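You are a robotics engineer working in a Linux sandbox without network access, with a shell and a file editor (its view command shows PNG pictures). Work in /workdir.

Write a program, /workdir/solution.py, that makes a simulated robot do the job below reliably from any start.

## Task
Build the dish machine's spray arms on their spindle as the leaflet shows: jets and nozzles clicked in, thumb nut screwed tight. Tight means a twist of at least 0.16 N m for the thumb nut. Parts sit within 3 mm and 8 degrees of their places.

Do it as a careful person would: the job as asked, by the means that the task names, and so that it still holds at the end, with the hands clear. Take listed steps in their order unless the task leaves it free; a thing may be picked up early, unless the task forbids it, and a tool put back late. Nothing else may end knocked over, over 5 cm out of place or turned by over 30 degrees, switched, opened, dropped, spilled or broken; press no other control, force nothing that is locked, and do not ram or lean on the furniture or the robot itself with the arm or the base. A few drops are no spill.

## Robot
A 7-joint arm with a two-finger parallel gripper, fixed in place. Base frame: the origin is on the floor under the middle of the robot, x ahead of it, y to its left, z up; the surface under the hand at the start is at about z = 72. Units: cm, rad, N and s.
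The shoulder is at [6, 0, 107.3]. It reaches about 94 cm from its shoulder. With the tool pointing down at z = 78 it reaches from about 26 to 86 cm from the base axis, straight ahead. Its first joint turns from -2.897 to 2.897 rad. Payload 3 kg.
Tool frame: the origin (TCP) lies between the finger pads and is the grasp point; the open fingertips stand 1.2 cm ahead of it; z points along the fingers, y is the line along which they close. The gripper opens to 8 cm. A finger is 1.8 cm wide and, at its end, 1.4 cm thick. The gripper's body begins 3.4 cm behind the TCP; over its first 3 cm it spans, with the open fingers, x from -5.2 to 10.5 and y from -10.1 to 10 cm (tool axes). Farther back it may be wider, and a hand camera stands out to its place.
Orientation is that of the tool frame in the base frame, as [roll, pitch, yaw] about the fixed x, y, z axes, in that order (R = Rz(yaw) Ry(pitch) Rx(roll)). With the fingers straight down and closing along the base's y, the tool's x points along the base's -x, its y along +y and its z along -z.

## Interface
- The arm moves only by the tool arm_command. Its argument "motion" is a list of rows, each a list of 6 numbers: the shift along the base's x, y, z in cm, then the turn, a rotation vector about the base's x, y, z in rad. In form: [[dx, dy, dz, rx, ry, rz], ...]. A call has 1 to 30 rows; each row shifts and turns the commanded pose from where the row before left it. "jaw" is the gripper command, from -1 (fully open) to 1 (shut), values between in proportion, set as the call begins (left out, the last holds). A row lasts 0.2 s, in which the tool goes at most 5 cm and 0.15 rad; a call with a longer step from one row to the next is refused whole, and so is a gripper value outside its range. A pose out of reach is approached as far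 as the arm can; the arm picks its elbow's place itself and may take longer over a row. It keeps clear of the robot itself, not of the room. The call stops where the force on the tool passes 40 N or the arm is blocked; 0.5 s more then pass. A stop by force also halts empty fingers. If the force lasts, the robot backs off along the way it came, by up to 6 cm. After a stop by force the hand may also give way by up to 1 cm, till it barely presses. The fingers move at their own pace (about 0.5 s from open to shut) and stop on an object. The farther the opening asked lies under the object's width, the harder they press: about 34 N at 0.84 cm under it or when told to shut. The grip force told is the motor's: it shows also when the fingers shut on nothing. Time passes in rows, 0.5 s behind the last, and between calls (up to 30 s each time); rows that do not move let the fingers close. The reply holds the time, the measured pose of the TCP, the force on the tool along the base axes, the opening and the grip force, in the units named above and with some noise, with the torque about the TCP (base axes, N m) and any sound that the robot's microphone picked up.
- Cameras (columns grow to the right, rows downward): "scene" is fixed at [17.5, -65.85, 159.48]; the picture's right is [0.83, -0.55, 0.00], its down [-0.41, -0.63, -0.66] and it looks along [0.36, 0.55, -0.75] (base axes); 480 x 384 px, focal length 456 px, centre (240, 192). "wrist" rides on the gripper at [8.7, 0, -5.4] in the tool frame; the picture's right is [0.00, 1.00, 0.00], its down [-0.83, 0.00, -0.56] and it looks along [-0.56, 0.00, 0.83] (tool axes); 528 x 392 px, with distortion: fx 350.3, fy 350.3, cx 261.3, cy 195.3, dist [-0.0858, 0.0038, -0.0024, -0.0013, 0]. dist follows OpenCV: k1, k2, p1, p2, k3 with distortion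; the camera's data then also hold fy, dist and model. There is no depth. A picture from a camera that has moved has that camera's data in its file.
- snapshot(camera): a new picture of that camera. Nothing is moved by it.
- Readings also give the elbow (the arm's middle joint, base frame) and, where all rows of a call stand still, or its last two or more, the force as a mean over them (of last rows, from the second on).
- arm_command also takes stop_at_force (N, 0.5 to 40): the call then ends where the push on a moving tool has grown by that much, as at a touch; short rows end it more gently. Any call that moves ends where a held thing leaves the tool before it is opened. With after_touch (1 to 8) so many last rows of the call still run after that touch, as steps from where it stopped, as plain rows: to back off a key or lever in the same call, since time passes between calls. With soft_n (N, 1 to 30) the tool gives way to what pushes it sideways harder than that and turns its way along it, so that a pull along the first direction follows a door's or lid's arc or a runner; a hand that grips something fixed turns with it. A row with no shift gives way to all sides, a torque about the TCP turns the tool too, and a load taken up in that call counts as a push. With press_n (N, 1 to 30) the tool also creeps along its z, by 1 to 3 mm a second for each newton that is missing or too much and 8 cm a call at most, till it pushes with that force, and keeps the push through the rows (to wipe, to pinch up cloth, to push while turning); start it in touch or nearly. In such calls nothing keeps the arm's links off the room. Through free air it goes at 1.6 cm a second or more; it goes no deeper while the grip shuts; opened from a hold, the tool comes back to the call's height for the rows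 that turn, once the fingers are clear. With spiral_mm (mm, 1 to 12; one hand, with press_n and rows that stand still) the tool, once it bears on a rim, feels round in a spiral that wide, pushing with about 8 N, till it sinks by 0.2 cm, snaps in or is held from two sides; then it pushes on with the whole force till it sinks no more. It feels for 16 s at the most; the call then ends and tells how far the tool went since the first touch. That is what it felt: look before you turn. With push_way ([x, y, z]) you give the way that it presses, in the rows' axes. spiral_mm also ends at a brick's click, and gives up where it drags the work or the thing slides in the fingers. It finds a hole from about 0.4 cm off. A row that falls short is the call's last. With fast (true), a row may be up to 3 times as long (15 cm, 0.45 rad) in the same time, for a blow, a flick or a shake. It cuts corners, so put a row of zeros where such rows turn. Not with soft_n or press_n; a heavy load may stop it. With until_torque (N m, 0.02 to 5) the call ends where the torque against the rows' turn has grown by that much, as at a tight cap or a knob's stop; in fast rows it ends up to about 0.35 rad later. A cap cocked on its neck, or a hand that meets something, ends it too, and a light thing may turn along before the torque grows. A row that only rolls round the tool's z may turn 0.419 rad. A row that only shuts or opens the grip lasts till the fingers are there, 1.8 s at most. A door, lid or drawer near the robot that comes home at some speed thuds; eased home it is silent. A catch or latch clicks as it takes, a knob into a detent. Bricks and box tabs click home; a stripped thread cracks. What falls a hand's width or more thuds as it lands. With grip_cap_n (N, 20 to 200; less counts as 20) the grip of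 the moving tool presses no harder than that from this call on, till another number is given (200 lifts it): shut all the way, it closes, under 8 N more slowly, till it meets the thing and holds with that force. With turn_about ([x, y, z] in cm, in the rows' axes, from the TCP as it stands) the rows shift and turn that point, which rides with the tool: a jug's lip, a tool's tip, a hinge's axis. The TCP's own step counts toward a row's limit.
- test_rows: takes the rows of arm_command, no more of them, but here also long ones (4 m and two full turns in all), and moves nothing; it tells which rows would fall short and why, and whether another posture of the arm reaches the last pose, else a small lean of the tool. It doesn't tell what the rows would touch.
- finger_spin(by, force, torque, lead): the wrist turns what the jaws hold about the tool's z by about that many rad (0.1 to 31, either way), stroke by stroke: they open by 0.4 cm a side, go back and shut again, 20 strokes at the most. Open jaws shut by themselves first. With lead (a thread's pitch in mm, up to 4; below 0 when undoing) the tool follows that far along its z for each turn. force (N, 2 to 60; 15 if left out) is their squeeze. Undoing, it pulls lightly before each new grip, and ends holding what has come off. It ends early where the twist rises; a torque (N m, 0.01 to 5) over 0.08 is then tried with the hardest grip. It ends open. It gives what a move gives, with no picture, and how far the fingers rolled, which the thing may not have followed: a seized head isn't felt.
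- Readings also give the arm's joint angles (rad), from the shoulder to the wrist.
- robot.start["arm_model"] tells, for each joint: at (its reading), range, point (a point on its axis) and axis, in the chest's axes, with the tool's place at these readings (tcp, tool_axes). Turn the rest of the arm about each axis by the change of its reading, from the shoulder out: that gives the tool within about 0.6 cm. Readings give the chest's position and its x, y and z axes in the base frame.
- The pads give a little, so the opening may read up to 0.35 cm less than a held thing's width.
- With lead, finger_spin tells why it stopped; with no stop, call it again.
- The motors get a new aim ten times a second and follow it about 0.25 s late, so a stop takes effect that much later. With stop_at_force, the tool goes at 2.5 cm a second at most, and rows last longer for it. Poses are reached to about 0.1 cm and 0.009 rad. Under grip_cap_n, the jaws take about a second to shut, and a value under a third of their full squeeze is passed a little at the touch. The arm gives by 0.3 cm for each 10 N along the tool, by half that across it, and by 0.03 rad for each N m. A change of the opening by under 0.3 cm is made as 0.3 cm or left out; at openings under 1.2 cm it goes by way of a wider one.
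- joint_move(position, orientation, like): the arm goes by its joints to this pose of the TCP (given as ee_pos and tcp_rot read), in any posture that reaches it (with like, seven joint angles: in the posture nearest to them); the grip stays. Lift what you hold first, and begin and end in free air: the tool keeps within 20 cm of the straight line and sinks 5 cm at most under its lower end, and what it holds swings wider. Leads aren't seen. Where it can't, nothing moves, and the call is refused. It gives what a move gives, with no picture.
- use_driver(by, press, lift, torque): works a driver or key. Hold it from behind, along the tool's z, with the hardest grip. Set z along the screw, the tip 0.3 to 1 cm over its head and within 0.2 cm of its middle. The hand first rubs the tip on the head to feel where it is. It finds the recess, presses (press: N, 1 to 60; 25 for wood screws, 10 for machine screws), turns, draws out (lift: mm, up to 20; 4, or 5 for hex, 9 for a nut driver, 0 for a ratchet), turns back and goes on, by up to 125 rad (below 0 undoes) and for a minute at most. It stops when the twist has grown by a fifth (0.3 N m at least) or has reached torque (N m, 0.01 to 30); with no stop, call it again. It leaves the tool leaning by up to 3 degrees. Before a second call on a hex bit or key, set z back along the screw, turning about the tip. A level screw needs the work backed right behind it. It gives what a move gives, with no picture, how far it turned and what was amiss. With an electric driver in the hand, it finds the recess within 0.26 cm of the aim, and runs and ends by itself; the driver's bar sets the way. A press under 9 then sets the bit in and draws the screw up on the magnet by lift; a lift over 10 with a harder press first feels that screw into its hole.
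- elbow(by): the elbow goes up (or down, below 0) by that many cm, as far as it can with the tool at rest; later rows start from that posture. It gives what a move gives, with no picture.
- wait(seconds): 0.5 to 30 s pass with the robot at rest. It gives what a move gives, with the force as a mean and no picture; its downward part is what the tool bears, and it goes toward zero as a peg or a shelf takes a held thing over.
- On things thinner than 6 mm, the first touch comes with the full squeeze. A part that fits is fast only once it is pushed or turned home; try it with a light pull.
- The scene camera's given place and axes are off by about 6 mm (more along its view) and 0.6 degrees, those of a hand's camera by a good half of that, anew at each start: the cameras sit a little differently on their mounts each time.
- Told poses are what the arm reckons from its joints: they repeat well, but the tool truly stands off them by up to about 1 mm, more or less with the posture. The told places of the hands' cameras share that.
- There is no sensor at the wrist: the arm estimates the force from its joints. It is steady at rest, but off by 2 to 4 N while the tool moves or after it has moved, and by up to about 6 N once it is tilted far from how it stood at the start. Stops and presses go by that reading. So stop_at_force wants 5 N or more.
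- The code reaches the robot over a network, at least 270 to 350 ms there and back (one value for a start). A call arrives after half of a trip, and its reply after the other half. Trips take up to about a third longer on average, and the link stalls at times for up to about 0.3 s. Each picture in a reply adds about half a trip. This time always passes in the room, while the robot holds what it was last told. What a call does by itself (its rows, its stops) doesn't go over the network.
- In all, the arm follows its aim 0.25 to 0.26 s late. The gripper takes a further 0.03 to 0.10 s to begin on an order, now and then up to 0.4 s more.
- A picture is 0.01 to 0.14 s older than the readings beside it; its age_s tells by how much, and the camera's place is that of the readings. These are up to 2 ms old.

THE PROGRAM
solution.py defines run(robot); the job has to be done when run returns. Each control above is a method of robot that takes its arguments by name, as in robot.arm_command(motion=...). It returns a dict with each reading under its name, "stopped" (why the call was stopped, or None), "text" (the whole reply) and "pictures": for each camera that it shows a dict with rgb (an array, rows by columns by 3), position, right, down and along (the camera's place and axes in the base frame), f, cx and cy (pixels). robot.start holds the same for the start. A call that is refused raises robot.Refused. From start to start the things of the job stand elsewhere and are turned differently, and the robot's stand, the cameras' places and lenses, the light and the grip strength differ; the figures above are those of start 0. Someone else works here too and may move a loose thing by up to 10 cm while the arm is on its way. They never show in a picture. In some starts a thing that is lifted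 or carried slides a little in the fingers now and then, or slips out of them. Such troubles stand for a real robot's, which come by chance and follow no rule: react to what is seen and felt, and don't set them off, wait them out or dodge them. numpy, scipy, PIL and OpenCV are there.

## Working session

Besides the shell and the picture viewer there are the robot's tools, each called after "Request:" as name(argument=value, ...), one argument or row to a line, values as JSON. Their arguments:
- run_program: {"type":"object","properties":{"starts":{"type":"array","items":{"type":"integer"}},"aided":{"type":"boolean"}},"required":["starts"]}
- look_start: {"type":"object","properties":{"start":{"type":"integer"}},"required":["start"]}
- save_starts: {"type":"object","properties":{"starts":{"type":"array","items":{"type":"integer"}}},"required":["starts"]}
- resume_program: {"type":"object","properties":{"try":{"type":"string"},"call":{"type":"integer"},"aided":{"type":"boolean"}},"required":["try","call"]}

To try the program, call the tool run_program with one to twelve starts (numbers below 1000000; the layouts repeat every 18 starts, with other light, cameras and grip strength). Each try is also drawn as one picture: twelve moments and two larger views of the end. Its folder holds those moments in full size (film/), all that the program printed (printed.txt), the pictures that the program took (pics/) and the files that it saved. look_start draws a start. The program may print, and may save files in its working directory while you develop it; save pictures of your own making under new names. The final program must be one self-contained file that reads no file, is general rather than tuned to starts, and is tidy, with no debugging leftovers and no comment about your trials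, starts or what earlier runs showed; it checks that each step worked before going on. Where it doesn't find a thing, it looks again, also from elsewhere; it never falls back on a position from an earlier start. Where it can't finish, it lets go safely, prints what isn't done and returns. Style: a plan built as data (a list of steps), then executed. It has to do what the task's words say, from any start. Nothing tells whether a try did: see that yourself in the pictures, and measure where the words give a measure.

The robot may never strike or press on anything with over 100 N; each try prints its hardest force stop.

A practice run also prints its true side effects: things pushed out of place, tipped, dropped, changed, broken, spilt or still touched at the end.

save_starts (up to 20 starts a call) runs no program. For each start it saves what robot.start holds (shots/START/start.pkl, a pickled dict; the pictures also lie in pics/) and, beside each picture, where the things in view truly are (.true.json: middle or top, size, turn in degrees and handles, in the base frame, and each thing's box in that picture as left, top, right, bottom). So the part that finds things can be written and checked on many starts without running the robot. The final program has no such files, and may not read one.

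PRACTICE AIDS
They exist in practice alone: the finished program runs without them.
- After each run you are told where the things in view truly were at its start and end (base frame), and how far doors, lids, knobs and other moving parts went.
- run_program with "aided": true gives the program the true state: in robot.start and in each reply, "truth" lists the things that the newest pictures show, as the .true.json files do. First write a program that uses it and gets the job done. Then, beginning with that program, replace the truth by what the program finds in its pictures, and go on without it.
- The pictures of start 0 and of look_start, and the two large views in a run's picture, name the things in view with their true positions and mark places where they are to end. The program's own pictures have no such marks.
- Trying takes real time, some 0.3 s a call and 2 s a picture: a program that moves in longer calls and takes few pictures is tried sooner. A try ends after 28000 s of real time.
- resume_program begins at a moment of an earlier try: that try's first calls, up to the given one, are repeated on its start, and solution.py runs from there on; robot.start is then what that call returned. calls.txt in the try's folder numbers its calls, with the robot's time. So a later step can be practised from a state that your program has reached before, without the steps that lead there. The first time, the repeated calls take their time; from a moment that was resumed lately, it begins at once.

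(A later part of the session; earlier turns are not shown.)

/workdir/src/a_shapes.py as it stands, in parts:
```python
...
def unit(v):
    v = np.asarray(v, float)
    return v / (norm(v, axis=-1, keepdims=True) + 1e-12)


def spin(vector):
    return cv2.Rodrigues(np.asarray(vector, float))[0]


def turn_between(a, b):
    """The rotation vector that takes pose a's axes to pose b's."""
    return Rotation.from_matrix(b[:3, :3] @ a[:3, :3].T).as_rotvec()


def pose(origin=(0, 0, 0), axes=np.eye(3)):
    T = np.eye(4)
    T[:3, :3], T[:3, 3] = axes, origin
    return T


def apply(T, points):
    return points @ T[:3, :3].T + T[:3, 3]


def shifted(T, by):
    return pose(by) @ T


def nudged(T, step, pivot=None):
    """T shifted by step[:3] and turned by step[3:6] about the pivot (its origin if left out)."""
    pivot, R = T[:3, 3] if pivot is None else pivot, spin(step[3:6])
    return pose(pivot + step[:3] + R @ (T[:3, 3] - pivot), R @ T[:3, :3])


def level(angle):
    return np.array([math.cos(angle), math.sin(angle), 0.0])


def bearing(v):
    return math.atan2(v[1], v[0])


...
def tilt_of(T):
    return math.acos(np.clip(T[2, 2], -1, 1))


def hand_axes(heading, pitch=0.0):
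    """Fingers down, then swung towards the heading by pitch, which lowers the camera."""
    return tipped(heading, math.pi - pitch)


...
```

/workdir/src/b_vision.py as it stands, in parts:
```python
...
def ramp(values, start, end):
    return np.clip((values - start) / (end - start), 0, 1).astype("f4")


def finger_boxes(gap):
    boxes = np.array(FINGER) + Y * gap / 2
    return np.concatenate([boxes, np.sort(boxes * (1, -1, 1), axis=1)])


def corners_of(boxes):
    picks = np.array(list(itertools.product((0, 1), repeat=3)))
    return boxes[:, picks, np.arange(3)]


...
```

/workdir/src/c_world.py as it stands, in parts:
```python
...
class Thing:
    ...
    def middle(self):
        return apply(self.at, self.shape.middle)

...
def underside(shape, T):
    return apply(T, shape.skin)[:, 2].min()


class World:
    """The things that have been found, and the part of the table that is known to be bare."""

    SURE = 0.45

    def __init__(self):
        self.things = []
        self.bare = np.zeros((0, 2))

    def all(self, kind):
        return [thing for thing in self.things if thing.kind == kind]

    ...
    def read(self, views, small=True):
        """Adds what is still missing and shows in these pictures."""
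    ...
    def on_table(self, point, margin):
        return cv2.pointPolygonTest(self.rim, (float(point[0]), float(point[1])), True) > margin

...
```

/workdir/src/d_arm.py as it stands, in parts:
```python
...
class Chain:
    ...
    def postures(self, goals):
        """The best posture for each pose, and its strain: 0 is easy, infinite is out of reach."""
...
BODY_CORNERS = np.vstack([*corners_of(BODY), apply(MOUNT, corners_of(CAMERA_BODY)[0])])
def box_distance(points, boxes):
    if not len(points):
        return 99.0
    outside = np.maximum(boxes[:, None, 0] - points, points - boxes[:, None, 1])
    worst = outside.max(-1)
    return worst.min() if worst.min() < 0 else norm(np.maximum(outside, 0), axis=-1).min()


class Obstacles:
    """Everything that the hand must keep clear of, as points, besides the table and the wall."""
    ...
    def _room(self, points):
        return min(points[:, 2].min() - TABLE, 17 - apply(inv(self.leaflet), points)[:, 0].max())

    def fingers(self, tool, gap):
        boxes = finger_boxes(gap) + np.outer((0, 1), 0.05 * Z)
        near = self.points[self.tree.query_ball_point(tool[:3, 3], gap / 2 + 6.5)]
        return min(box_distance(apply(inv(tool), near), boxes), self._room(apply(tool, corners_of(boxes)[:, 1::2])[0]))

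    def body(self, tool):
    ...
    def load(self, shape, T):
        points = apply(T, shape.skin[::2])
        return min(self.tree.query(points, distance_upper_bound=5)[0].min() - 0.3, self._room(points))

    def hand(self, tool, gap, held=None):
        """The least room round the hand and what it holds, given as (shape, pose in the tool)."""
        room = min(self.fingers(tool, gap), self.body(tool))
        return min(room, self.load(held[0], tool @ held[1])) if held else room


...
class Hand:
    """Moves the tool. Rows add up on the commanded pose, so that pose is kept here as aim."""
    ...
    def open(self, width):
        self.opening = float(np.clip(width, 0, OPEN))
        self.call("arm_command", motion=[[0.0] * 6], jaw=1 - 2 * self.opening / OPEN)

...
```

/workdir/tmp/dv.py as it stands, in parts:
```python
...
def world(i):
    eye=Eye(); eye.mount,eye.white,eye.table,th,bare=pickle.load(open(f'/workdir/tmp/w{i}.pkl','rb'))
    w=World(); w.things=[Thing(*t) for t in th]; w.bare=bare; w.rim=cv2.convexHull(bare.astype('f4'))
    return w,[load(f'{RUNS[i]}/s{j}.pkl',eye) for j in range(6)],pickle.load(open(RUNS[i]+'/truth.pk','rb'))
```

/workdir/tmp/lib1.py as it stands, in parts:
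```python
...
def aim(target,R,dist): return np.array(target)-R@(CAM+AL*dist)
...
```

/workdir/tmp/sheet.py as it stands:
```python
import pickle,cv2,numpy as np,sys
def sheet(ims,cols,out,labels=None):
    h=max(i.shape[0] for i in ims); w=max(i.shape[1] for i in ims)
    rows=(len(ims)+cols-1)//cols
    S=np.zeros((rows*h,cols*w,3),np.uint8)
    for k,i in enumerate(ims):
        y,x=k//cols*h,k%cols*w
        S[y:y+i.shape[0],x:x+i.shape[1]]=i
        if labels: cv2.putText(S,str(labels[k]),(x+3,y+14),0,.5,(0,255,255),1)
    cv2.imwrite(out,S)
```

```bash
cd /workdir && cat > src/e_plan.py <<'E'


# ---------------------------------------------------------------- planning

PAD_MIDDLE, PAD_HALF = np.array([0, 0, 0.3]), 0.9
PAD_CORNERS = np.array([(-0.9, 0, 1.2), (0.9, 0, 1.2)])
SIDEWAYS = -75 * DEG


@dataclass
class Grip:
    tool: np.ndarray
    hold: np.ndarray
    width: float
    cost: float
    opening: float = OPEN


def hand_pitch(hold):
    """The pitch that the hand has while a part held like this stands upright."""
    return math.atan2(-hold[0, 2], -hold[2, 2])


def upended(shape, T):
    """The same pose of a part that has two like faces, with the other face as its top."""
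    return T @ pose(2 * shape.middle, spin(X * math.pi))


def closings(part):
    """The lines along which the fingers may close on a part: (direction, width, points of contact)."""
    shape, axes = part.shape, part.at[:3, :3]
    band = apply(part.at, np.outer(np.linspace(*shape.band, 9), Z))
    if shape.sockets:
        ways = [axes @ level((side + turn) * DEG) for side in (90, -90) for turn in (0, 14, -14, 27, -27)]
    else:
        first = unit(np.cross(axes[:, 2], Z if abs(axes[2, 2]) < 0.999 else X))
        ways = [spin(axes[:, 2] * turn * DEG) @ first for turn in range(0, 360, 15)]
    found = [(way, shape.width, band) for way in ways]
    if part.small:
        found += [(side * axes[:, 2], shape.high[2] - shape.low[2], part.middle[None]) for side in (1, -1)]
    return [closing for closing in found if abs(closing[0][2]) < 0.55]


def grips(part, to_fit):
    """The grips on a part that the table allows; with to_fit, only those it can be fitted with."""
    shape, found = part.shape, []
    offsets = np.stack(np.meshgrid(np.arange(-14, 15) * 0.07, [0], np.arange(3, 22) * 0.06), -1).reshape(-1, 3)
    for (way, width, contacts), pitch in itertools.product(closings(part), np.arange(-45, 31, 5) * DEG):
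        ahead = spin(-way * pitch) @ unit(way * way[2] - Z)
        axes = np.c_[np.cross(way, ahead), way, ahead]
        at = upended(shape, part.at) if shape.two_faced and (axes.T @ part.at[:3, 2]) @ (1, 0, -1) < 0 else part.at
        local = pose(axes=axes.T) @ shifted(at, -contacts.mean(0))
        inset = PAD_HALF - abs(offsets[:, None] + (contacts - contacts.mean(0)) @ axes - PAD_MIDDLE).max(-1)
        bite = ramp(inset, 0, 0.5).mean(1)
        height = contacts.mean(0)[2] - offsets @ axes[2]
        floor = TABLE + 0.1 + (width / 2 + 2.0) * abs(way[2])
        cost = np.where((bite > 0.2) & (height + (PAD_CORNERS @ axes[2]).min() > floor), 2.5 * (1 - bite), np.inf)
        cost += 0.3 * abs(offsets[:, 0]) + 3 * abs(way[2]) + 1.5 * (len(contacts) == 1) + 0.5 * pitch ** 2
        if to_fit:
            cost += fitting_cost(shape, local, offsets) if len(contacts) > 1 else np.inf
        while np.isfinite(cost).any():
            best = cost.argmin()
            tool = pose(contacts.mean(0) - axes @ offsets[best], axes)
            found.append(Grip(tool, inv(tool) @ at, width, cost[best]))
            cost[height < height[best] + 0.3] = np.inf
    return found


def fitting_cost(shape, local, offsets):
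    """How ill a hold suits the fitting of a part, for each offset of the part in the pads."""
    pitch, up = hand_pitch(local), local[:3, 2]
    proud = (PAD_MIDDLE - local[:3, 3] - offsets) @ up - PAD_HALF * abs(up).sum()
    if shape in (JET, NOZZLE):
        cost = min(abs(pitch - SIDEWAYS) * 3, abs(pitch) * 3)
        return np.where((proud > 0.1) & (cost < 0.7), cost, np.inf)
    if shape is NUT:
        return np.where((proud > 0) & (abs(offsets[:, 0]) < 0.04) & (abs(pitch) < 4 * DEG), abs(pitch) * 8, np.inf)
    if shape.sockets:
        return np.where((proud > 0.3) & (abs(pitch) < 31 * DEG), abs(pitch) + 2 * abs(local[1, 0]), np.inf)
    cost = min(abs(pitch - SIDEWAYS) + 0.3, abs(pitch)) if -92 * DEG < pitch < 31 * DEG else np.inf
    return np.where(proud > -0.2, cost, np.inf)


def laying(shape, hold, gap):
    """How to lay a held part on the table so that it is easy to fit next: (cost, hand's pose at heading 0)."""
    if shape in (JET, NOZZLE):
        rests = [(90, 12, 0)]
    elif shape is NUT:
        rests = [(0, 25, 0), (90, 9, 4), (180, 10, 9)]
    else:
        rests = [(0, 25, 0), (180, 25, 0), (90, 9, 2)] if shape.two_faced else [(0, 8, 0)]
    pitches = np.arange(-60, 31, 2) * DEG
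    ups = np.array([hand_axes(0, pitch)[2] for pitch in pitches])
    part_low = (apply(hold, shape.skin) @ ups.T).min(0)
    hand_low = np.minimum((PAD_CORNERS @ ups.T).min(0) - 0.08, (BODY_CORNERS @ ups.T).min(0) - 0.25)
    fall, tilts = np.maximum(part_low - hand_low, 0), np.arccos(np.clip(ups @ hold[:3, 2], -1, 1)) / DEG
    cost = np.min([np.where(abs(tilts - tilt) < off, extra + abs(tilts - tilt) / off * 1.5, np.inf)
                   for tilt, off, extra in rests], 0) + np.where(fall < 0.5, 3 * fall, np.inf) + 0.3 * pitches ** 2
    best = cost.argmin()
    return cost[best], pose(Z * (TABLE + 0.04 + fall[best] - part_low[best]), hand_axes(0, pitches[best]))


class Planner:
    """Picks poses for the hand that the arm reaches and that keep clear of things."""

    def __init__(self, hand, world):
        self.hand, self.world = hand, world

    def obstacles(self, *without, extra=()):
        return Obstacles(self.world.things + list(extra), without)

    def best(self, tools, costs, check, enough=6):
        """The cheapest of the poses, as (cost, index); check(index) adds to the cost, or is None if ruled out."""
        if not len(tools):
            return None
        joints, strain = self.hand.chain.postures(tools)
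        costs = np.array(costs) + 0.5 * strain + 0.08 * norm(joints - self.hand.joints, axis=1)
        found = []
        for index in np.argsort(costs)[:np.isfinite(costs).sum()]:
            if len(found) >= enough or (found and costs[index] > min(found)[0]):
                break
            extra = check(index)
            if extra is not None:
                found.append((costs[index] + extra, index))
        return min(found, default=None)

    @staticmethod
    def crowding(obstacles, tool, gap, lifts=(0, 2, 5, 9), spare=0.12):
        """A cost for little room round the hand at a pose and above it; None for too little."""
        body, fingers = 99, 99
        for lift in lifts:
            body = min(body, obstacles.body(shifted(tool, Z * lift)))
            fingers = min(fingers, obstacles.fingers(shifted(tool, Z * lift), gap, with_table=False))
            if body < 0.2 or fingers < spare:
                return None
        return 1.2 * ramp(body, 1.2, 0.2) + ramp(fingers, 0.5, 0.1)

    def grip(self, part, to_fit, extra=(), near=None):
        """The best grip on a part, to fit it with or else to lay it elsewhere; None if there is none."""
        obstacles = self.obstacles(part, extra=extra)
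        options = grips(part, to_fit)
        for grip in options:
            if not to_fit:
                grip.cost += laying(part.shape, grip.hold, grip.width)[0]
            if near is not None:
                grip.cost += 2 * norm(turn_between(near, grip.tool))
        options = sorted((grip for grip in options if grip.cost < np.inf), key=lambda grip: grip.cost)[:900]
        overhead = Obstacles(self.world.all("leaflet") + [thing for thing in self.world.things + list(extra)
                                                          if thing.fitted], ())
        if any(overhead.load(part.shape, shifted(part.at, Z * lift)) < 0.1 for lift in np.arange(2.5, 10)):
            return None

        def check(index):
            grip = options[index]
            for play, cost in ((1.5, 0), (0.7, 0.6)):
                crowding = self.crowding(obstacles, grip.tool, grip.width + play)
                if crowding is not None:
                    grip.opening = grip.width + play
                    return crowding + cost
            return None
        found = self.best([grip.tool for grip in options], [grip.cost for grip in options], check, 12)
        return options[found[1]] if found else None

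    def seating(self, hold, gap, seat, obstacles, spins=np.arange(0, 360, 7.5) * DEG, lifts=(0, 2, 5)):
        """The best pose of the hand that brings a held part to a seat, as (cost, pose); None if there is none."""
        tools = [seat @ pose(axes=spin(Z * turn)) @ inv(hold) for turn in spins]
        found = self.best(tools, np.zeros(len(tools)),
                          lambda index: self.crowding(obstacles, tools[index], gap + 0.8, lifts, -0.5), 48)
        return found and (found[0], tools[found[1]])

    def spot(self, part, hold, gap, extra):
        """A pose of the hand that lays a held part on a bare place, from where it is easy to fit."""
        cost, laid = laying(part.shape, hold, gap)
        if cost == np.inf:
            return None
        obstacles, spots = self.obstacles(part), self.world.bare[::3]
        room = obstacles.tree.query(np.c_[spots, np.full(len(spots), TABLE + 0.5)])[0] - part.shape.reach
        costs = (0.04 * norm(spots - self.hand.aim[:2, 3], axis=1) + 0.06 * abs(norm(spots, axis=1) - 58)
                 + 3 * ramp(room, 8, 2) + 3 * ramp(norm(spots - self.world.one("spindle").at[:2, 3], axis=1), 29, 18))
        tried = []
        for spot in spots[room > 2][np.argsort(costs[room > 2])]:
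            if len(tried) > 40:
                break
            if not self.world.on_table(spot, 5 + part.shape.reach) or any(norm(spot - other) < 4 for other in tried):
                continue
            tried.append(spot)
            tools = [pose((*spot, 0), spin(Z * heading)) @ laid for heading in np.arange(0, 360, 30) * DEG]
            awkward = [(tool @ hold)[:2, 2] @ unit(spot) for tool in tools]

            def check(index):
                tool = tools[index]
                crowding = self.crowding(obstacles, tool, gap + 1.2, (0, 3))
                later = Thing(part.kind, at_rest(part.shape, tool @ hold))
                return crowding if crowding is not None and self._can_go_on(part, later, extra) else None
            found = self.best(tools, awkward, check, 1)
            if found:
                return tools[found[1]]
        return None

    def _can_go_on(self, part, later, extra):
        before, part.at = part.at, later.at
        grip = self.grip(part, part.shape is not NUT or tilt_of(later.at) < 0.1, extra)
        part.at = before
        return grip is not None

    def viewpoint(self, point, ray, distance, obstacles):
        """A pose of the hand from which the camera sees a point along a ray; None if there is none."""
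        tools, costs = [], []
        for heading, pitch in itertools.product(np.arange(0, 360, 30) * DEG, np.arange(-45, 31, 15) * DEG):
            axes = hand_axes(heading + bearing(point), pitch)
            x, y, z = MOUNT[:3, :3].T @ axes.T @ ray
            if abs(x) < 0.42 * z and -0.36 * z < y < 0.16 * z:
                tools.append(pose(point - ray * distance - axes @ MOUNT[:3, 3], axes))
                costs.append(math.hypot(x, y + 0.1) + 0.2 * pitch ** 2 + 0.3 * norm(turn_between(self.hand.aim, tools[-1])))
        found = self.best(tools, costs, lambda index: 0 if obstacles.hand(tools[index], OPEN) > 1.5 else None, 1)
        return found and tools[found[1]]

    def turning(self, arm, angle):
        """The poses of the hand that, astride a fitted arm, turn it by an angle; None if there are none."""
        obstacles, shape = self.obstacles(arm), arm.shape
        centre = self.world.one("spindle").at[:3, 3]
        turns = np.linspace(0, angle, 2 + int(abs(angle) / (3 * DEG)))
        ways = [[nudged(arm.at @ pose((end * reach, 0, 1.6), hand_axes(heading)), np.r_[0, 0, 0, Z * turn], centre)
                 for turn in turns]
                for end in (1, -1) for reach in (0.6 * shape.high[0], shape.high[0] - 1.4) for heading in (0, math.pi)]

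        def check(index):
            way = ways[index]
            joints, strain = self.hand.chain.postures(way)
            costs = [self.crowding(obstacles, tool, 2 * shape.solids[1].high[1] + 1.6) for tool in way[::3] + way[-1:]]
            smooth = np.isfinite(strain).all() and abs(np.diff(joints, axis=0)).max() < 0.5
            return max(costs) + 0.5 * strain.max() if smooth and None not in costs else None
        found = self.best([way[0] for way in ways], np.zeros(len(ways)), check, 8)
        return found and ways[found[1]]
E
python3 - <<'E'
s=open('/workdir/src/d_arm.py').read()
s=s.replace('''    def fingers(self, tool, gap):
        boxes = finger_boxes(gap) + np.outer((0, 1), 0.05 * Z)
        near = self.points[self.tree.query_ball_point(tool[:3, 3], gap / 2 + 6.5)]
        return min(box_distance(apply(inv(tool), near), boxes), self._room(apply(tool, corners_of(boxes)[:, 1::2])[0]))
''','''    def fingers(self, tool, gap, with_table=True):
        boxes = finger_boxes(gap) + np.outer((0, 1), 0.05 * Z)
        near = self.points[self.tree.query_ball_point(tool[:3, 3], gap / 2 + 6.5)]
        room = box_distance(apply(inv(tool), near), boxes)
        return min(room, self._room(apply(tool, np.vstack(corners_of(boxes))))) if with_table else room
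''')
open('/workdir/src/d_arm.py','w').write(s)
s=open('/workdir/src/c_world.py').read()
s=s.replace('''class World:''','''def at_rest(shape, T, floor=TABLE):
    """The pose of rest on a flat top that is nearest to T."""
    tilt = 90 * DEG if shape in (JET, NOZZLE) else round(tilt_of(T) / (90 * DEG)) * 90 * DEG
    hinge = level(bearing(T[:3, 2]) + math.pi / 2)
    T = nudged(T, np.r_[0, 0, 0, hinge * (tilt - tilt_of(T))], apply(T, shape.middle))
    return shifted(T, Z * (floor - underside(shape, T)))


class World:''')
open('/workdir/src/c_world.py','w').write(s)
E
cat > tmp/p1.py <<'E'
exec(open('tmp/dv.py').read())
st,L=pickle.load(open('runs/010_start0/q.pkl','rb'))
class Rb: start=st
def one(i):
    w,V,T=world(i); hand=Hand(Rb); pl=Planner(hand,w); sp=w.one('spindle'); s=f'{i}: r={norm(sp.at[:2,3]):.0f} '; t0=time.time()
    if i==0: n=w.one('nut'); n.at=upended(NUT,n.at)
    b=bearing(sp.middle); res=[]
    hold=pose((-1.158,0,.818),hand_axes(0,SIDEWAYS).T)
    for off in (45,-45,30,-30,60,-60):
        A=Thing('wash arm',pose(sp.at[:3,3]+Z*4.5,spin(Z*(b+off*DEG))),fitted=True); B=Thing('rinse arm',pose(sp.at[:3,3]+Z*9.1,spin(Z*(b+(off+90)*DEG))),fitted=True)
        c=0
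        for arm,ex in((A,[A]),(B,[A,B])):
            ob=pl.obstacles(w.one('wash arm'),extra=ex)
            for x in arm.shape.sockets:
                f=pl.seating(hold,2.1,arm.at@pose((x,0,arm.shape.seat-.05*abs(x))) if 0 else arm.at@pose((x,0,arm.shape.seat)),ob); c+=f[0] if f else 99
        res.append((round(c,1),off,A,B))
    s+=str([r[0] for r in res]); _,off,A,B=min(res,key=lambda r:r[0])
    for th in w.things:
        if th.shape.band is None: continue
        ex={'bearing':[],'wash arm':[],'red jet':[A],'blue jet':[A],'spacer':[A],'rinse arm':[A]}.get(th.kind,[A,B])
        g=pl.grip(th,True,ex)
        if g is None:
            g2=pl.grip(th,False); s+=f' | {th.kind} r={norm(th.middle[:2]):.0f} d={norm((th.middle-sp.middle)[:2]):.0f} t={tilt_of(th.at)/DEG:.0f} STAGE '
            if g2 is None: s+='!!NONE'; continue
            hand.aim=g2.tool; t=pl.spot(th,g2.hold,g2.width,ex)
            s+=f'c{g2.cost:.1f} w{g2.width:.1f} ->'+(f'{tilt_of(t@g2.hold)/DEG:.0f} {norm((t-g2.tool)[:2,3]):.0f}cm' if t is not None else '!!NOSPOT')
        elif g.cost>2.6 or g.opening<g.width+1: s+=f' | {th.kind} c{g.cost:.1f} o{g.opening-g.width:.1f}'
    return s+f' t={time.time()-t0:.0f}'
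if __name__=='__main__':
    import multiprocessing as mp
    cv2.setNumThreads(1)
    with mp.Pool(2) as p:
        for s in p.imap(one,[int(a) for a in sys.argv[1:]] or range(18)): print(s,flush=True)
E
export OMP_NUM_THREADS=1 OPENBLAS_NUM_THREADS=1; time python3 tmp/p1.py
```

```text
0: r=67 [np.float64(7.5), np.float64(7.5), np.float64(7.5), np.float64(7.5), np.float64(7.8), np.float64(7.7)] | red jet r=59 d=9 t=89 STAGE c0.3 w2.1 ->90 35cm | blue jet r=52 d=15 t=90 STAGE c0.3 w2.1 ->91 28cm | blue jet r=72 d=12 t=91 STAGE c0.2 w2.1 ->90 28cm | nozzle r=83 d=17 t=92 STAGE c0.4 w1.5 ->91 43cm | nozzle r=84 d=42 t=92 STAGE c2.8 w2.3 ->90 26cm | nut r=92 d=32 t=178 STAGE c6.8 w3.4 ->97 39cm t=12
1: r=67 [np.float64(7.8), np.float64(7.8), np.float64(7.8), np.float64(7.8), np.float64(8.4), np.float64(7.9)] | nozzle r=76 d=9 t=88 STAGE c1.6 w2.3 ->90 47cm | nozzle r=69 d=10 t=89 STAGE c0.3 w1.5 ->90 34cm | nozzle r=71 d=3 t=98 STAGE c1.1 w1.5 ->91 43cm | nut r=62 d=6 t=4 STAGE c0.3 w3.4 ->0 37cm t=15
2: r=67 [np.float64(7.5), np.float64(7.5), np.float64(7.5), np.float64(7.5), np.float64(7.9), np.float64(7.8)] | red jet r=66 d=12 t=90 STAGE c0.2 w2.1 ->90 26cm | blue jet r=64 d=10 t=89 STAGE c0.2 w2.1 ->90 21cm | washer r=78 d=33 t=2 STAGE !!NONE | nozzle r=77 d=10 t=90 STAGE c0.3 w1.5 ->89 38cm | nozzle r=63 d=16 t=90 STAGE c0.3 w1.5 ->90 20cm | nozzle r=71 d=7 t=88 STAGE c1.7 w2.3 ->90 33cm | nut r=76 d=8 t=1 STAGE c0.4 w3.4 ->0 42cm t=20
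3: r=63 [np.float64(7.5), np.float64(7.5), np.float64(7.4), np.float64(7.4), np.float64(7.9), np.float64(7.7)] | blue jet r=74 d=10 t=90 STAGE c0.3 w2.1 ->90 47cm | blue jet r=48 d=20 t=90 STAGE c0.3 w2.1 ->90 28cm | nozzle r=64 d=6 t=91 STAGE c2.7 w2.3 ->90 44cm | nozzle r=88 d=36 t=90 STAGE c1.0 w1.5 ->90 39cm | nozzle r=58 d=12 t=88 STAGE c0.3 w1.5 ->89 31cm | nut r=69 d=7 t=1 STAGE c0.4 w3.4 ->1 42cm t=14
4: r=62 [np.float64(7.4), np.float64(7.4), np.float64(7.1), np.float64(7.0), np.float64(7.8), np.float64(7.8)] | wash arm c1.3 o0.7 | red jet r=77 d=15 t=89 STAGE c0.2 w2.1 ->90 52cm | blue jet r=44 d=26 t=90 STAGE c0.3 w2.1 ->90 25cm | nozzle r=56 d=22 t=90 STAGE c1.5 w2.3 ->90 9cm | nozzle r=51 d=14 t=90 STAGE c0.3 w1.5 ->89 32cm | nozzle r=65 d=4 t=90 STAGE !!NONE t=16
5: r=68 [np.float64(7.6), np.float64(7.6), np.float64(7.9), np.float64(7.6), np.float64(7.9), np.float64(7.8)] | blue jet r=72 d=9 t=133 STAGE c0.7 w2.1 ->90 42cm | blue jet r=79 d=11 t=91 STAGE c0.2 w2.1 ->90 39cm | nozzle r=82 d=15 t=87 STAGE c0.4 w1.5 ->91 36cm | nozzle r=74 d=9 t=91 STAGE c1.6 w2.3 ->90 30cm | nozzle r=91 d=33 t=92 STAGE !!NONE t=11
6: r=72 [np.float64(7.5), np.float64(7.5), np.float64(7.8), np.float64(7.5), np.float64(7.8), np.float64(8.1)] | rinse arm r=91 d=28 t=0 STAGE !!NONE | red jet r=86 d=17 t=90 STAGE c0.5 w2.1 ->91 41cm | red jet r=78 d=10 t=88 STAGE c1.6 w2.6 ->90 36cm | blue jet r=80 d=11 t=90 STAGE c0.3 w2.1 ->90 37cm | nozzle r=61 d=20 t=90 STAGE c0.2 w1.5 ->90 17cm | nut r=75 d=10 t=1 STAGE c0.4 w3.4 ->0 33cm t=15
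7: r=67 [np.float64(7.7), np.float64(7.8), np.float64(7.7), np.float64(7.8), np.float64(8.3), np.float64(7.8)] | wash arm c2.2 o0.7 | red jet r=73 d=8 t=88 STAGE c1.6 w2.6 ->90 33cm | nozzle r=61 d=10 t=91 STAGE c0.3 w1.5 ->90 35cm | nut r=69 d=11 t=1 STAGE c0.4 w3.4 ->0 37cm t=16
8: r=67 [np.float64(7.5), np.float64(7.5), np.float64(7.5), np.float64(7.5), np.float64(7.7), np.float64(7.7)] | nozzle r=81 d=23 t=90 STAGE c1.5 w2.3 ->90 36cm | nozzle r=55 d=13 t=91 STAGE c0.3 w1.5 ->90 16cm | nozzle r=72 d=14 t=87 STAGE c0.2 w1.5 ->90 35cm t=12
9: r=72 [np.float64(7.5), np.float64(7.5), np.float64(7.8), np.float64(7.5), np.float64(7.8), np.float64(8.1)] | wash arm r=88 d=27 t=0 STAGE c1.3 w4.8 ->!!NOSPOT | blue jet r=69 d=10 t=90 STAGE c0.2 w2.1 ->90 30cm | blue jet r=74 d=9 t=90 STAGE c0.2 w2.1 ->90 36cm | nozzle r=72 d=13 t=88 STAGE c1.7 w2.3 ->90 22cm | nozzle r=82 d=30 t=82 STAGE c2.0 w1.5 ->90 28cm t=13
10: r=72 [np.float64(7.5), np.float64(7.5), np.float64(8.8), np.float64(7.5), np.float64(7.8), np.float64(8.1)] | rinse arm r=66 d=7 t=0 STAGE c1.6 w3.6 ->!!NOSPOT | red jet r=79 d=13 t=88 STAGE c0.2 w2.1 ->90 29cm | blue jet r=81 d=21 t=89 STAGE c1.5 w2.6 ->90 29cm | nozzle r=91 d=28 t=86 STAGE c1.3 w1.5 ->89 33cm | nozzle r=80 d=9 t=78 STAGE c0.3 w1.5 ->90 32cm | nozzle r=86 d=24 t=87 STAGE c2.9 w2.3 ->90 29cm | nut r=80 d=19 t=47 STAGE c0.9 w3.4 ->2 24cm t=15
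11: r=77 [np.float64(7.6), np.float64(7.6), np.float64(8.1), np.float64(8.2), np.float64(8.1), np.float64(8.1)] | red jet r=90 d=16 t=86 STAGE c2.0 w2.6 ->90 46cm | nozzle r=74 d=11 t=91 STAGE c0.3 w1.5 ->91 36cm | nozzle r=71 d=10 t=89 STAGE c0.3 w1.5 ->90 21cm | nozzle r=80 d=34 t=90 STAGE !!NONE t=12
12: r=68 [np.float64(7.5), np.float64(7.5), np.float64(7.5), np.float64(7.5), np.float64(7.7), np.float64(7.8)] | blue jet r=87 d=38 t=89 STAGE c0.7 w2.1 ->90 32cm | nozzle r=83 d=16 t=78 STAGE c1.1 w1.5 ->90 50cm | nozzle r=55 d=18 t=90 STAGE c0.3 w1.5 ->90 12cm | nozzle r=72 d=6 t=92 STAGE c1.6 w1.5 ->89 47cm t=14
13: r=72 [np.float64(7.5), np.float64(7.5), np.float64(7.9), np.float64(7.5), np.float64(7.8), np.float64(8.1)] | red jet r=81 d=11 t=90 STAGE c0.2 w2.1 ->90 36cm | blue jet r=60 d=18 t=90 STAGE c0.2 w2.1 ->90 11cm | nozzle r=65 d=27 t=91 STAGE c3.4 w2.3 ->90 7cm | nozzle r=64 d=11 t=91 STAGE c0.3 w1.5 ->90 18cm | nozzle r=79 d=8 t=89 STAGE c0.3 w1.5 ->90 40cm | nut r=84 d=13 t=0 STAGE c0.5 w3.4 ->1 44cm t=15
14: r=62 [np.float64(7.4), np.float64(7.4), np.float64(7.1), np.float64(7.0), np.float64(7.8), np.float64(7.8)] | red jet r=53 d=11 t=87 STAGE c0.3 w2.1 ->90 38cm | blue jet r=65 d=11 t=90 STAGE c0.3 w2.1 ->91 39cm | nozzle r=80 d=21 t=90 STAGE c1.9 w1.5 ->91 49cm | nozzle r=52 d=16 t=91 STAGE c0.3 w1.5 ->91 32cm | nut r=72 d=11 t=1 STAGE c0.4 w3.4 ->1 50cm t=15
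15: r=67 [np.float64(7.5), np.float64(7.5), np.float64(7.5), np.float64(7.5), np.float64(7.8), np.float64(7.7)] | red jet r=62 d=9 t=90 STAGE c1.5 w2.6 ->90 35cm | blue jet r=79 d=14 t=89 STAGE c0.2 w2.1 ->90 46cm | nozzle r=68 d=7 t=90 STAGE c1.5 w1.5 ->89 31cm | nozzle r=65 d=12 t=88 STAGE c0.3 w1.5 ->89 24cm | nozzle c1.4 o0.7 t=11
16: r=73 [np.float64(7.6), np.float64(7.6), np.float64(7.7), np.float64(7.8), np.float64(8.0), np.float64(8.0)] | rinse arm r=93 d=31 t=0 STAGE !!NONE | red jet r=63 d=11 t=89 STAGE c0.2 w2.1 ->90 19cm | red jet r=78 d=10 t=90 STAGE c0.3 w2.1 ->90 31cm | blue jet r=86 d=13 t=89 STAGE c0.3 w2.1 ->90 45cm | washer r=85 d=33 t=2 STAGE !!NONE | nozzle r=76 d=5 t=91 STAGE c1.6 w1.5 ->91 33cm | nozzle r=85 d=14 t=91 STAGE c0.5 w1.5 ->90 38cm | nozzle r=88 d=15 t=89 STAGE c2.2 w2.3 ->90 43cm | nut r=81 d=15 t=0 STAGE c0.4 w3.4 ->0 31cm t=18
17: r=72 [np.float64(7.5), np.float64(7.5), np.float64(7.8), np.float64(7.5), np.float64(7.8), np.float64(8.1)] | blue jet r=61 d=12 t=89 STAGE c0.2 w2.1 ->90 20cm | nozzle r=66 d=9 t=89 STAGE c0.5 w1.5 ->89 22cm | nozzle r=62 d=20 t=90 STAGE c0.3 w1.5 ->89 11cm | nozzle r=65 d=15 t=89 STAGE c0.2 w1.5 ->90 16cm | nut r=74 d=8 t=1 STAGE c0.4 w3.4 ->0 27cm t=14
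real	2m11.217s
user	4m18.442s
sys	0m0.317s
```

```bash
cd /workdir && ls -la . src tmp && wc -l src/*
```

```text
.:
total 40
drwxr-xr-x  8 agent agent 4096 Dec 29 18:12 .
drwxr-xr-x 22 root  root  4096 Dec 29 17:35 ..
drwxr-xr-x  2 agent agent 4096 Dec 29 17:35 pics
drwxr-xr-x 26 agent agent 4096 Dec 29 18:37 runs
drwxr-xr-x 25 agent agent 4096 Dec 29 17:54 shots
-rw-r--r--  1 agent agent 3902 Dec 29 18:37 solution.py
drwxr-xr-x  2 agent agent 4096 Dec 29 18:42 src
drwxr-xr-x  3 agent agent 4096 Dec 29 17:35 start0
drwxr-xr-x  2 agent agent 4096 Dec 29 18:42 tmp

src:
total 80
drwxr-xr-x 2 agent agent  4096 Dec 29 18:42 .
drwxr-xr-x 8 agent agent  4096 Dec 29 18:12 ..
-rw-r--r-- 1 agent agent 10462 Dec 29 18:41 a_shapes.py
-rw-r--r-- 1 agent agent 14948 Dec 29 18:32 b_vision.py
-rw-r--r-- 1 agent agent  9743 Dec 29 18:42 c_world.py
-rw-r--r-- 1 agent agent 13603 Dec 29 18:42 d_arm.py
-rw-r--r-- 1 agent agent 12332 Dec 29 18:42 e_plan.py

tmp:
total 3632
drwxr-xr-x 2 agent agent    4096 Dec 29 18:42 .
drwxr-xr-x 8 agent agent    4096 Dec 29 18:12 ..
-rw-r--r-- 1 agent agent  652432 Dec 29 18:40 a.png
-rw-r--r-- 1 agent agent 1064474 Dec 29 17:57 b.png
-rw-r--r-- 1 agent agent     446 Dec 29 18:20 c1.py
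-rw-r--r-- 1 agent agent    1767 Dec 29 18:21 c2.py
-rw-r--r-- 1 agent agent     751 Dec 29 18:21 c3.py
-rw-r--r-- 1 agent agent    1617 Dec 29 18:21 c4.py
-rw-r--r-- 1 agent agent    2693 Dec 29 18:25 c5.py
-rw-r--r-- 1 agent agent     652 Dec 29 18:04 cal0.pkl
-rw-r--r-- 1 agent agent    3524 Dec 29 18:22 cams.pkl
-rw-r--r-- 1 agent agent    1579 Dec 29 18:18 cs.py
-rw-r--r-- 1 agent agent     797 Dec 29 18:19 cs2.py
-rw-r--r-- 1 agent agent    1577 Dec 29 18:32 d1.py
-rw-r--r-- 1 agent agent     538 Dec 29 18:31 d2.py
-rw-r--r-- 1 agent agent     850 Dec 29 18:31 d3.py
-rw-r--r-- 1 agent agent     652 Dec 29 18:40 d4.py
-rw-r--r-- 1 agent agent    2036 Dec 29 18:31 dv.py
-rw-r--r-- 1 agent agent    2500 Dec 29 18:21 fit0.pkl
-rw-r--r-- 1 agent agent     892 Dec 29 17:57 hg.py
-rw-r--r-- 1 agent agent    1193 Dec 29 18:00 k1.py
-rw-r--r-- 1 agent agent     559 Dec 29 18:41 k2.py
-rw-r--r-- 1 agent agent    1539 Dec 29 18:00 kin.py
-rw-r--r-- 1 agent agent     915 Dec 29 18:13 lf.py
-rw-r--r-- 1 agent agent    1657 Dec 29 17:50 lib0.py
-rw-r--r-- 1 agent agent    2492 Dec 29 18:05 lib1.py
-rw-r--r-- 1 agent agent    2201 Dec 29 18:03 m1.py
-rw-r--r-- 1 agent agent    1467 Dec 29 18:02 m2.py
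-rw-r--r-- 1 agent agent    2641 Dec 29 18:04 m3.py
-rw-r--r-- 1 agent agent    2008 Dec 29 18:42 p1.py
-rw-r--r-- 1 agent agent     322 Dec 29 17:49 px.py
-rw-r--r-- 1 agent agent     421 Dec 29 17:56 sheet.py
-rw-r--r-- 1 agent agent     346 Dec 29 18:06 show.py
-rw-r--r-- 1 agent agent     632 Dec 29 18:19 t1.py
-rw-r--r-- 1 agent agent     533 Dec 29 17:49 tab.py
-rw-r--r-- 1 agent agent    3706 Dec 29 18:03 v0.py
-rw-r--r-- 1 agent agent  102987 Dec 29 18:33 w0.pkl
-rw-r--r-- 1 agent agent   94267 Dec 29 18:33 w1.pkl
-rw-r--r-- 1 agent agent   98971 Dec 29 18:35 w10.pkl
-rw-r--r-- 1 agent agent   98235 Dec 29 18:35 w11.pkl
-rw-r--r-- 1 agent agent  104987 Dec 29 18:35 w12.pkl
-rw-r--r-- 1 agent agent  101579 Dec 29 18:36 w13.pkl
-rw-r--r-- 1 agent agent  104251 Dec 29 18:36 w14.pkl
-rw-r--r-- 1 agent agent  103643 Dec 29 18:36 w15.pkl
-rw-r--r-- 1 agent agent  103115 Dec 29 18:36 w16.pkl
-rw-r--r-- 1 agent agent  103563 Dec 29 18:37 w17.pkl
-rw-r--r-- 1 agent agent   92891 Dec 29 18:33 w2.pkl
-rw-r--r-- 1 agent agent  101915 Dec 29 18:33 w3.pkl
-rw-r--r-- 1 agent agent  102699 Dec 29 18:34 w4.pkl
-rw-r--r-- 1 agent agent  102299 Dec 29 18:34 w5.pkl
-rw-r--r-- 1 agent agent   95275 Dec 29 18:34 w6.pkl
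-rw-r--r-- 1 agent agent  102507 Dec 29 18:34 w7.pkl
-rw-r--r-- 1 agent agent  100331 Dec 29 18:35 w8.pkl
-rw-r--r-- 1 agent agent  103611 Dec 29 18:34 w9.pkl
  253 src/a_shapes.py
  309 src/b_vision.py
  212 src/c_world.py
  265 src/d_arm.py
  234 src/e_plan.py
 1273 total
```

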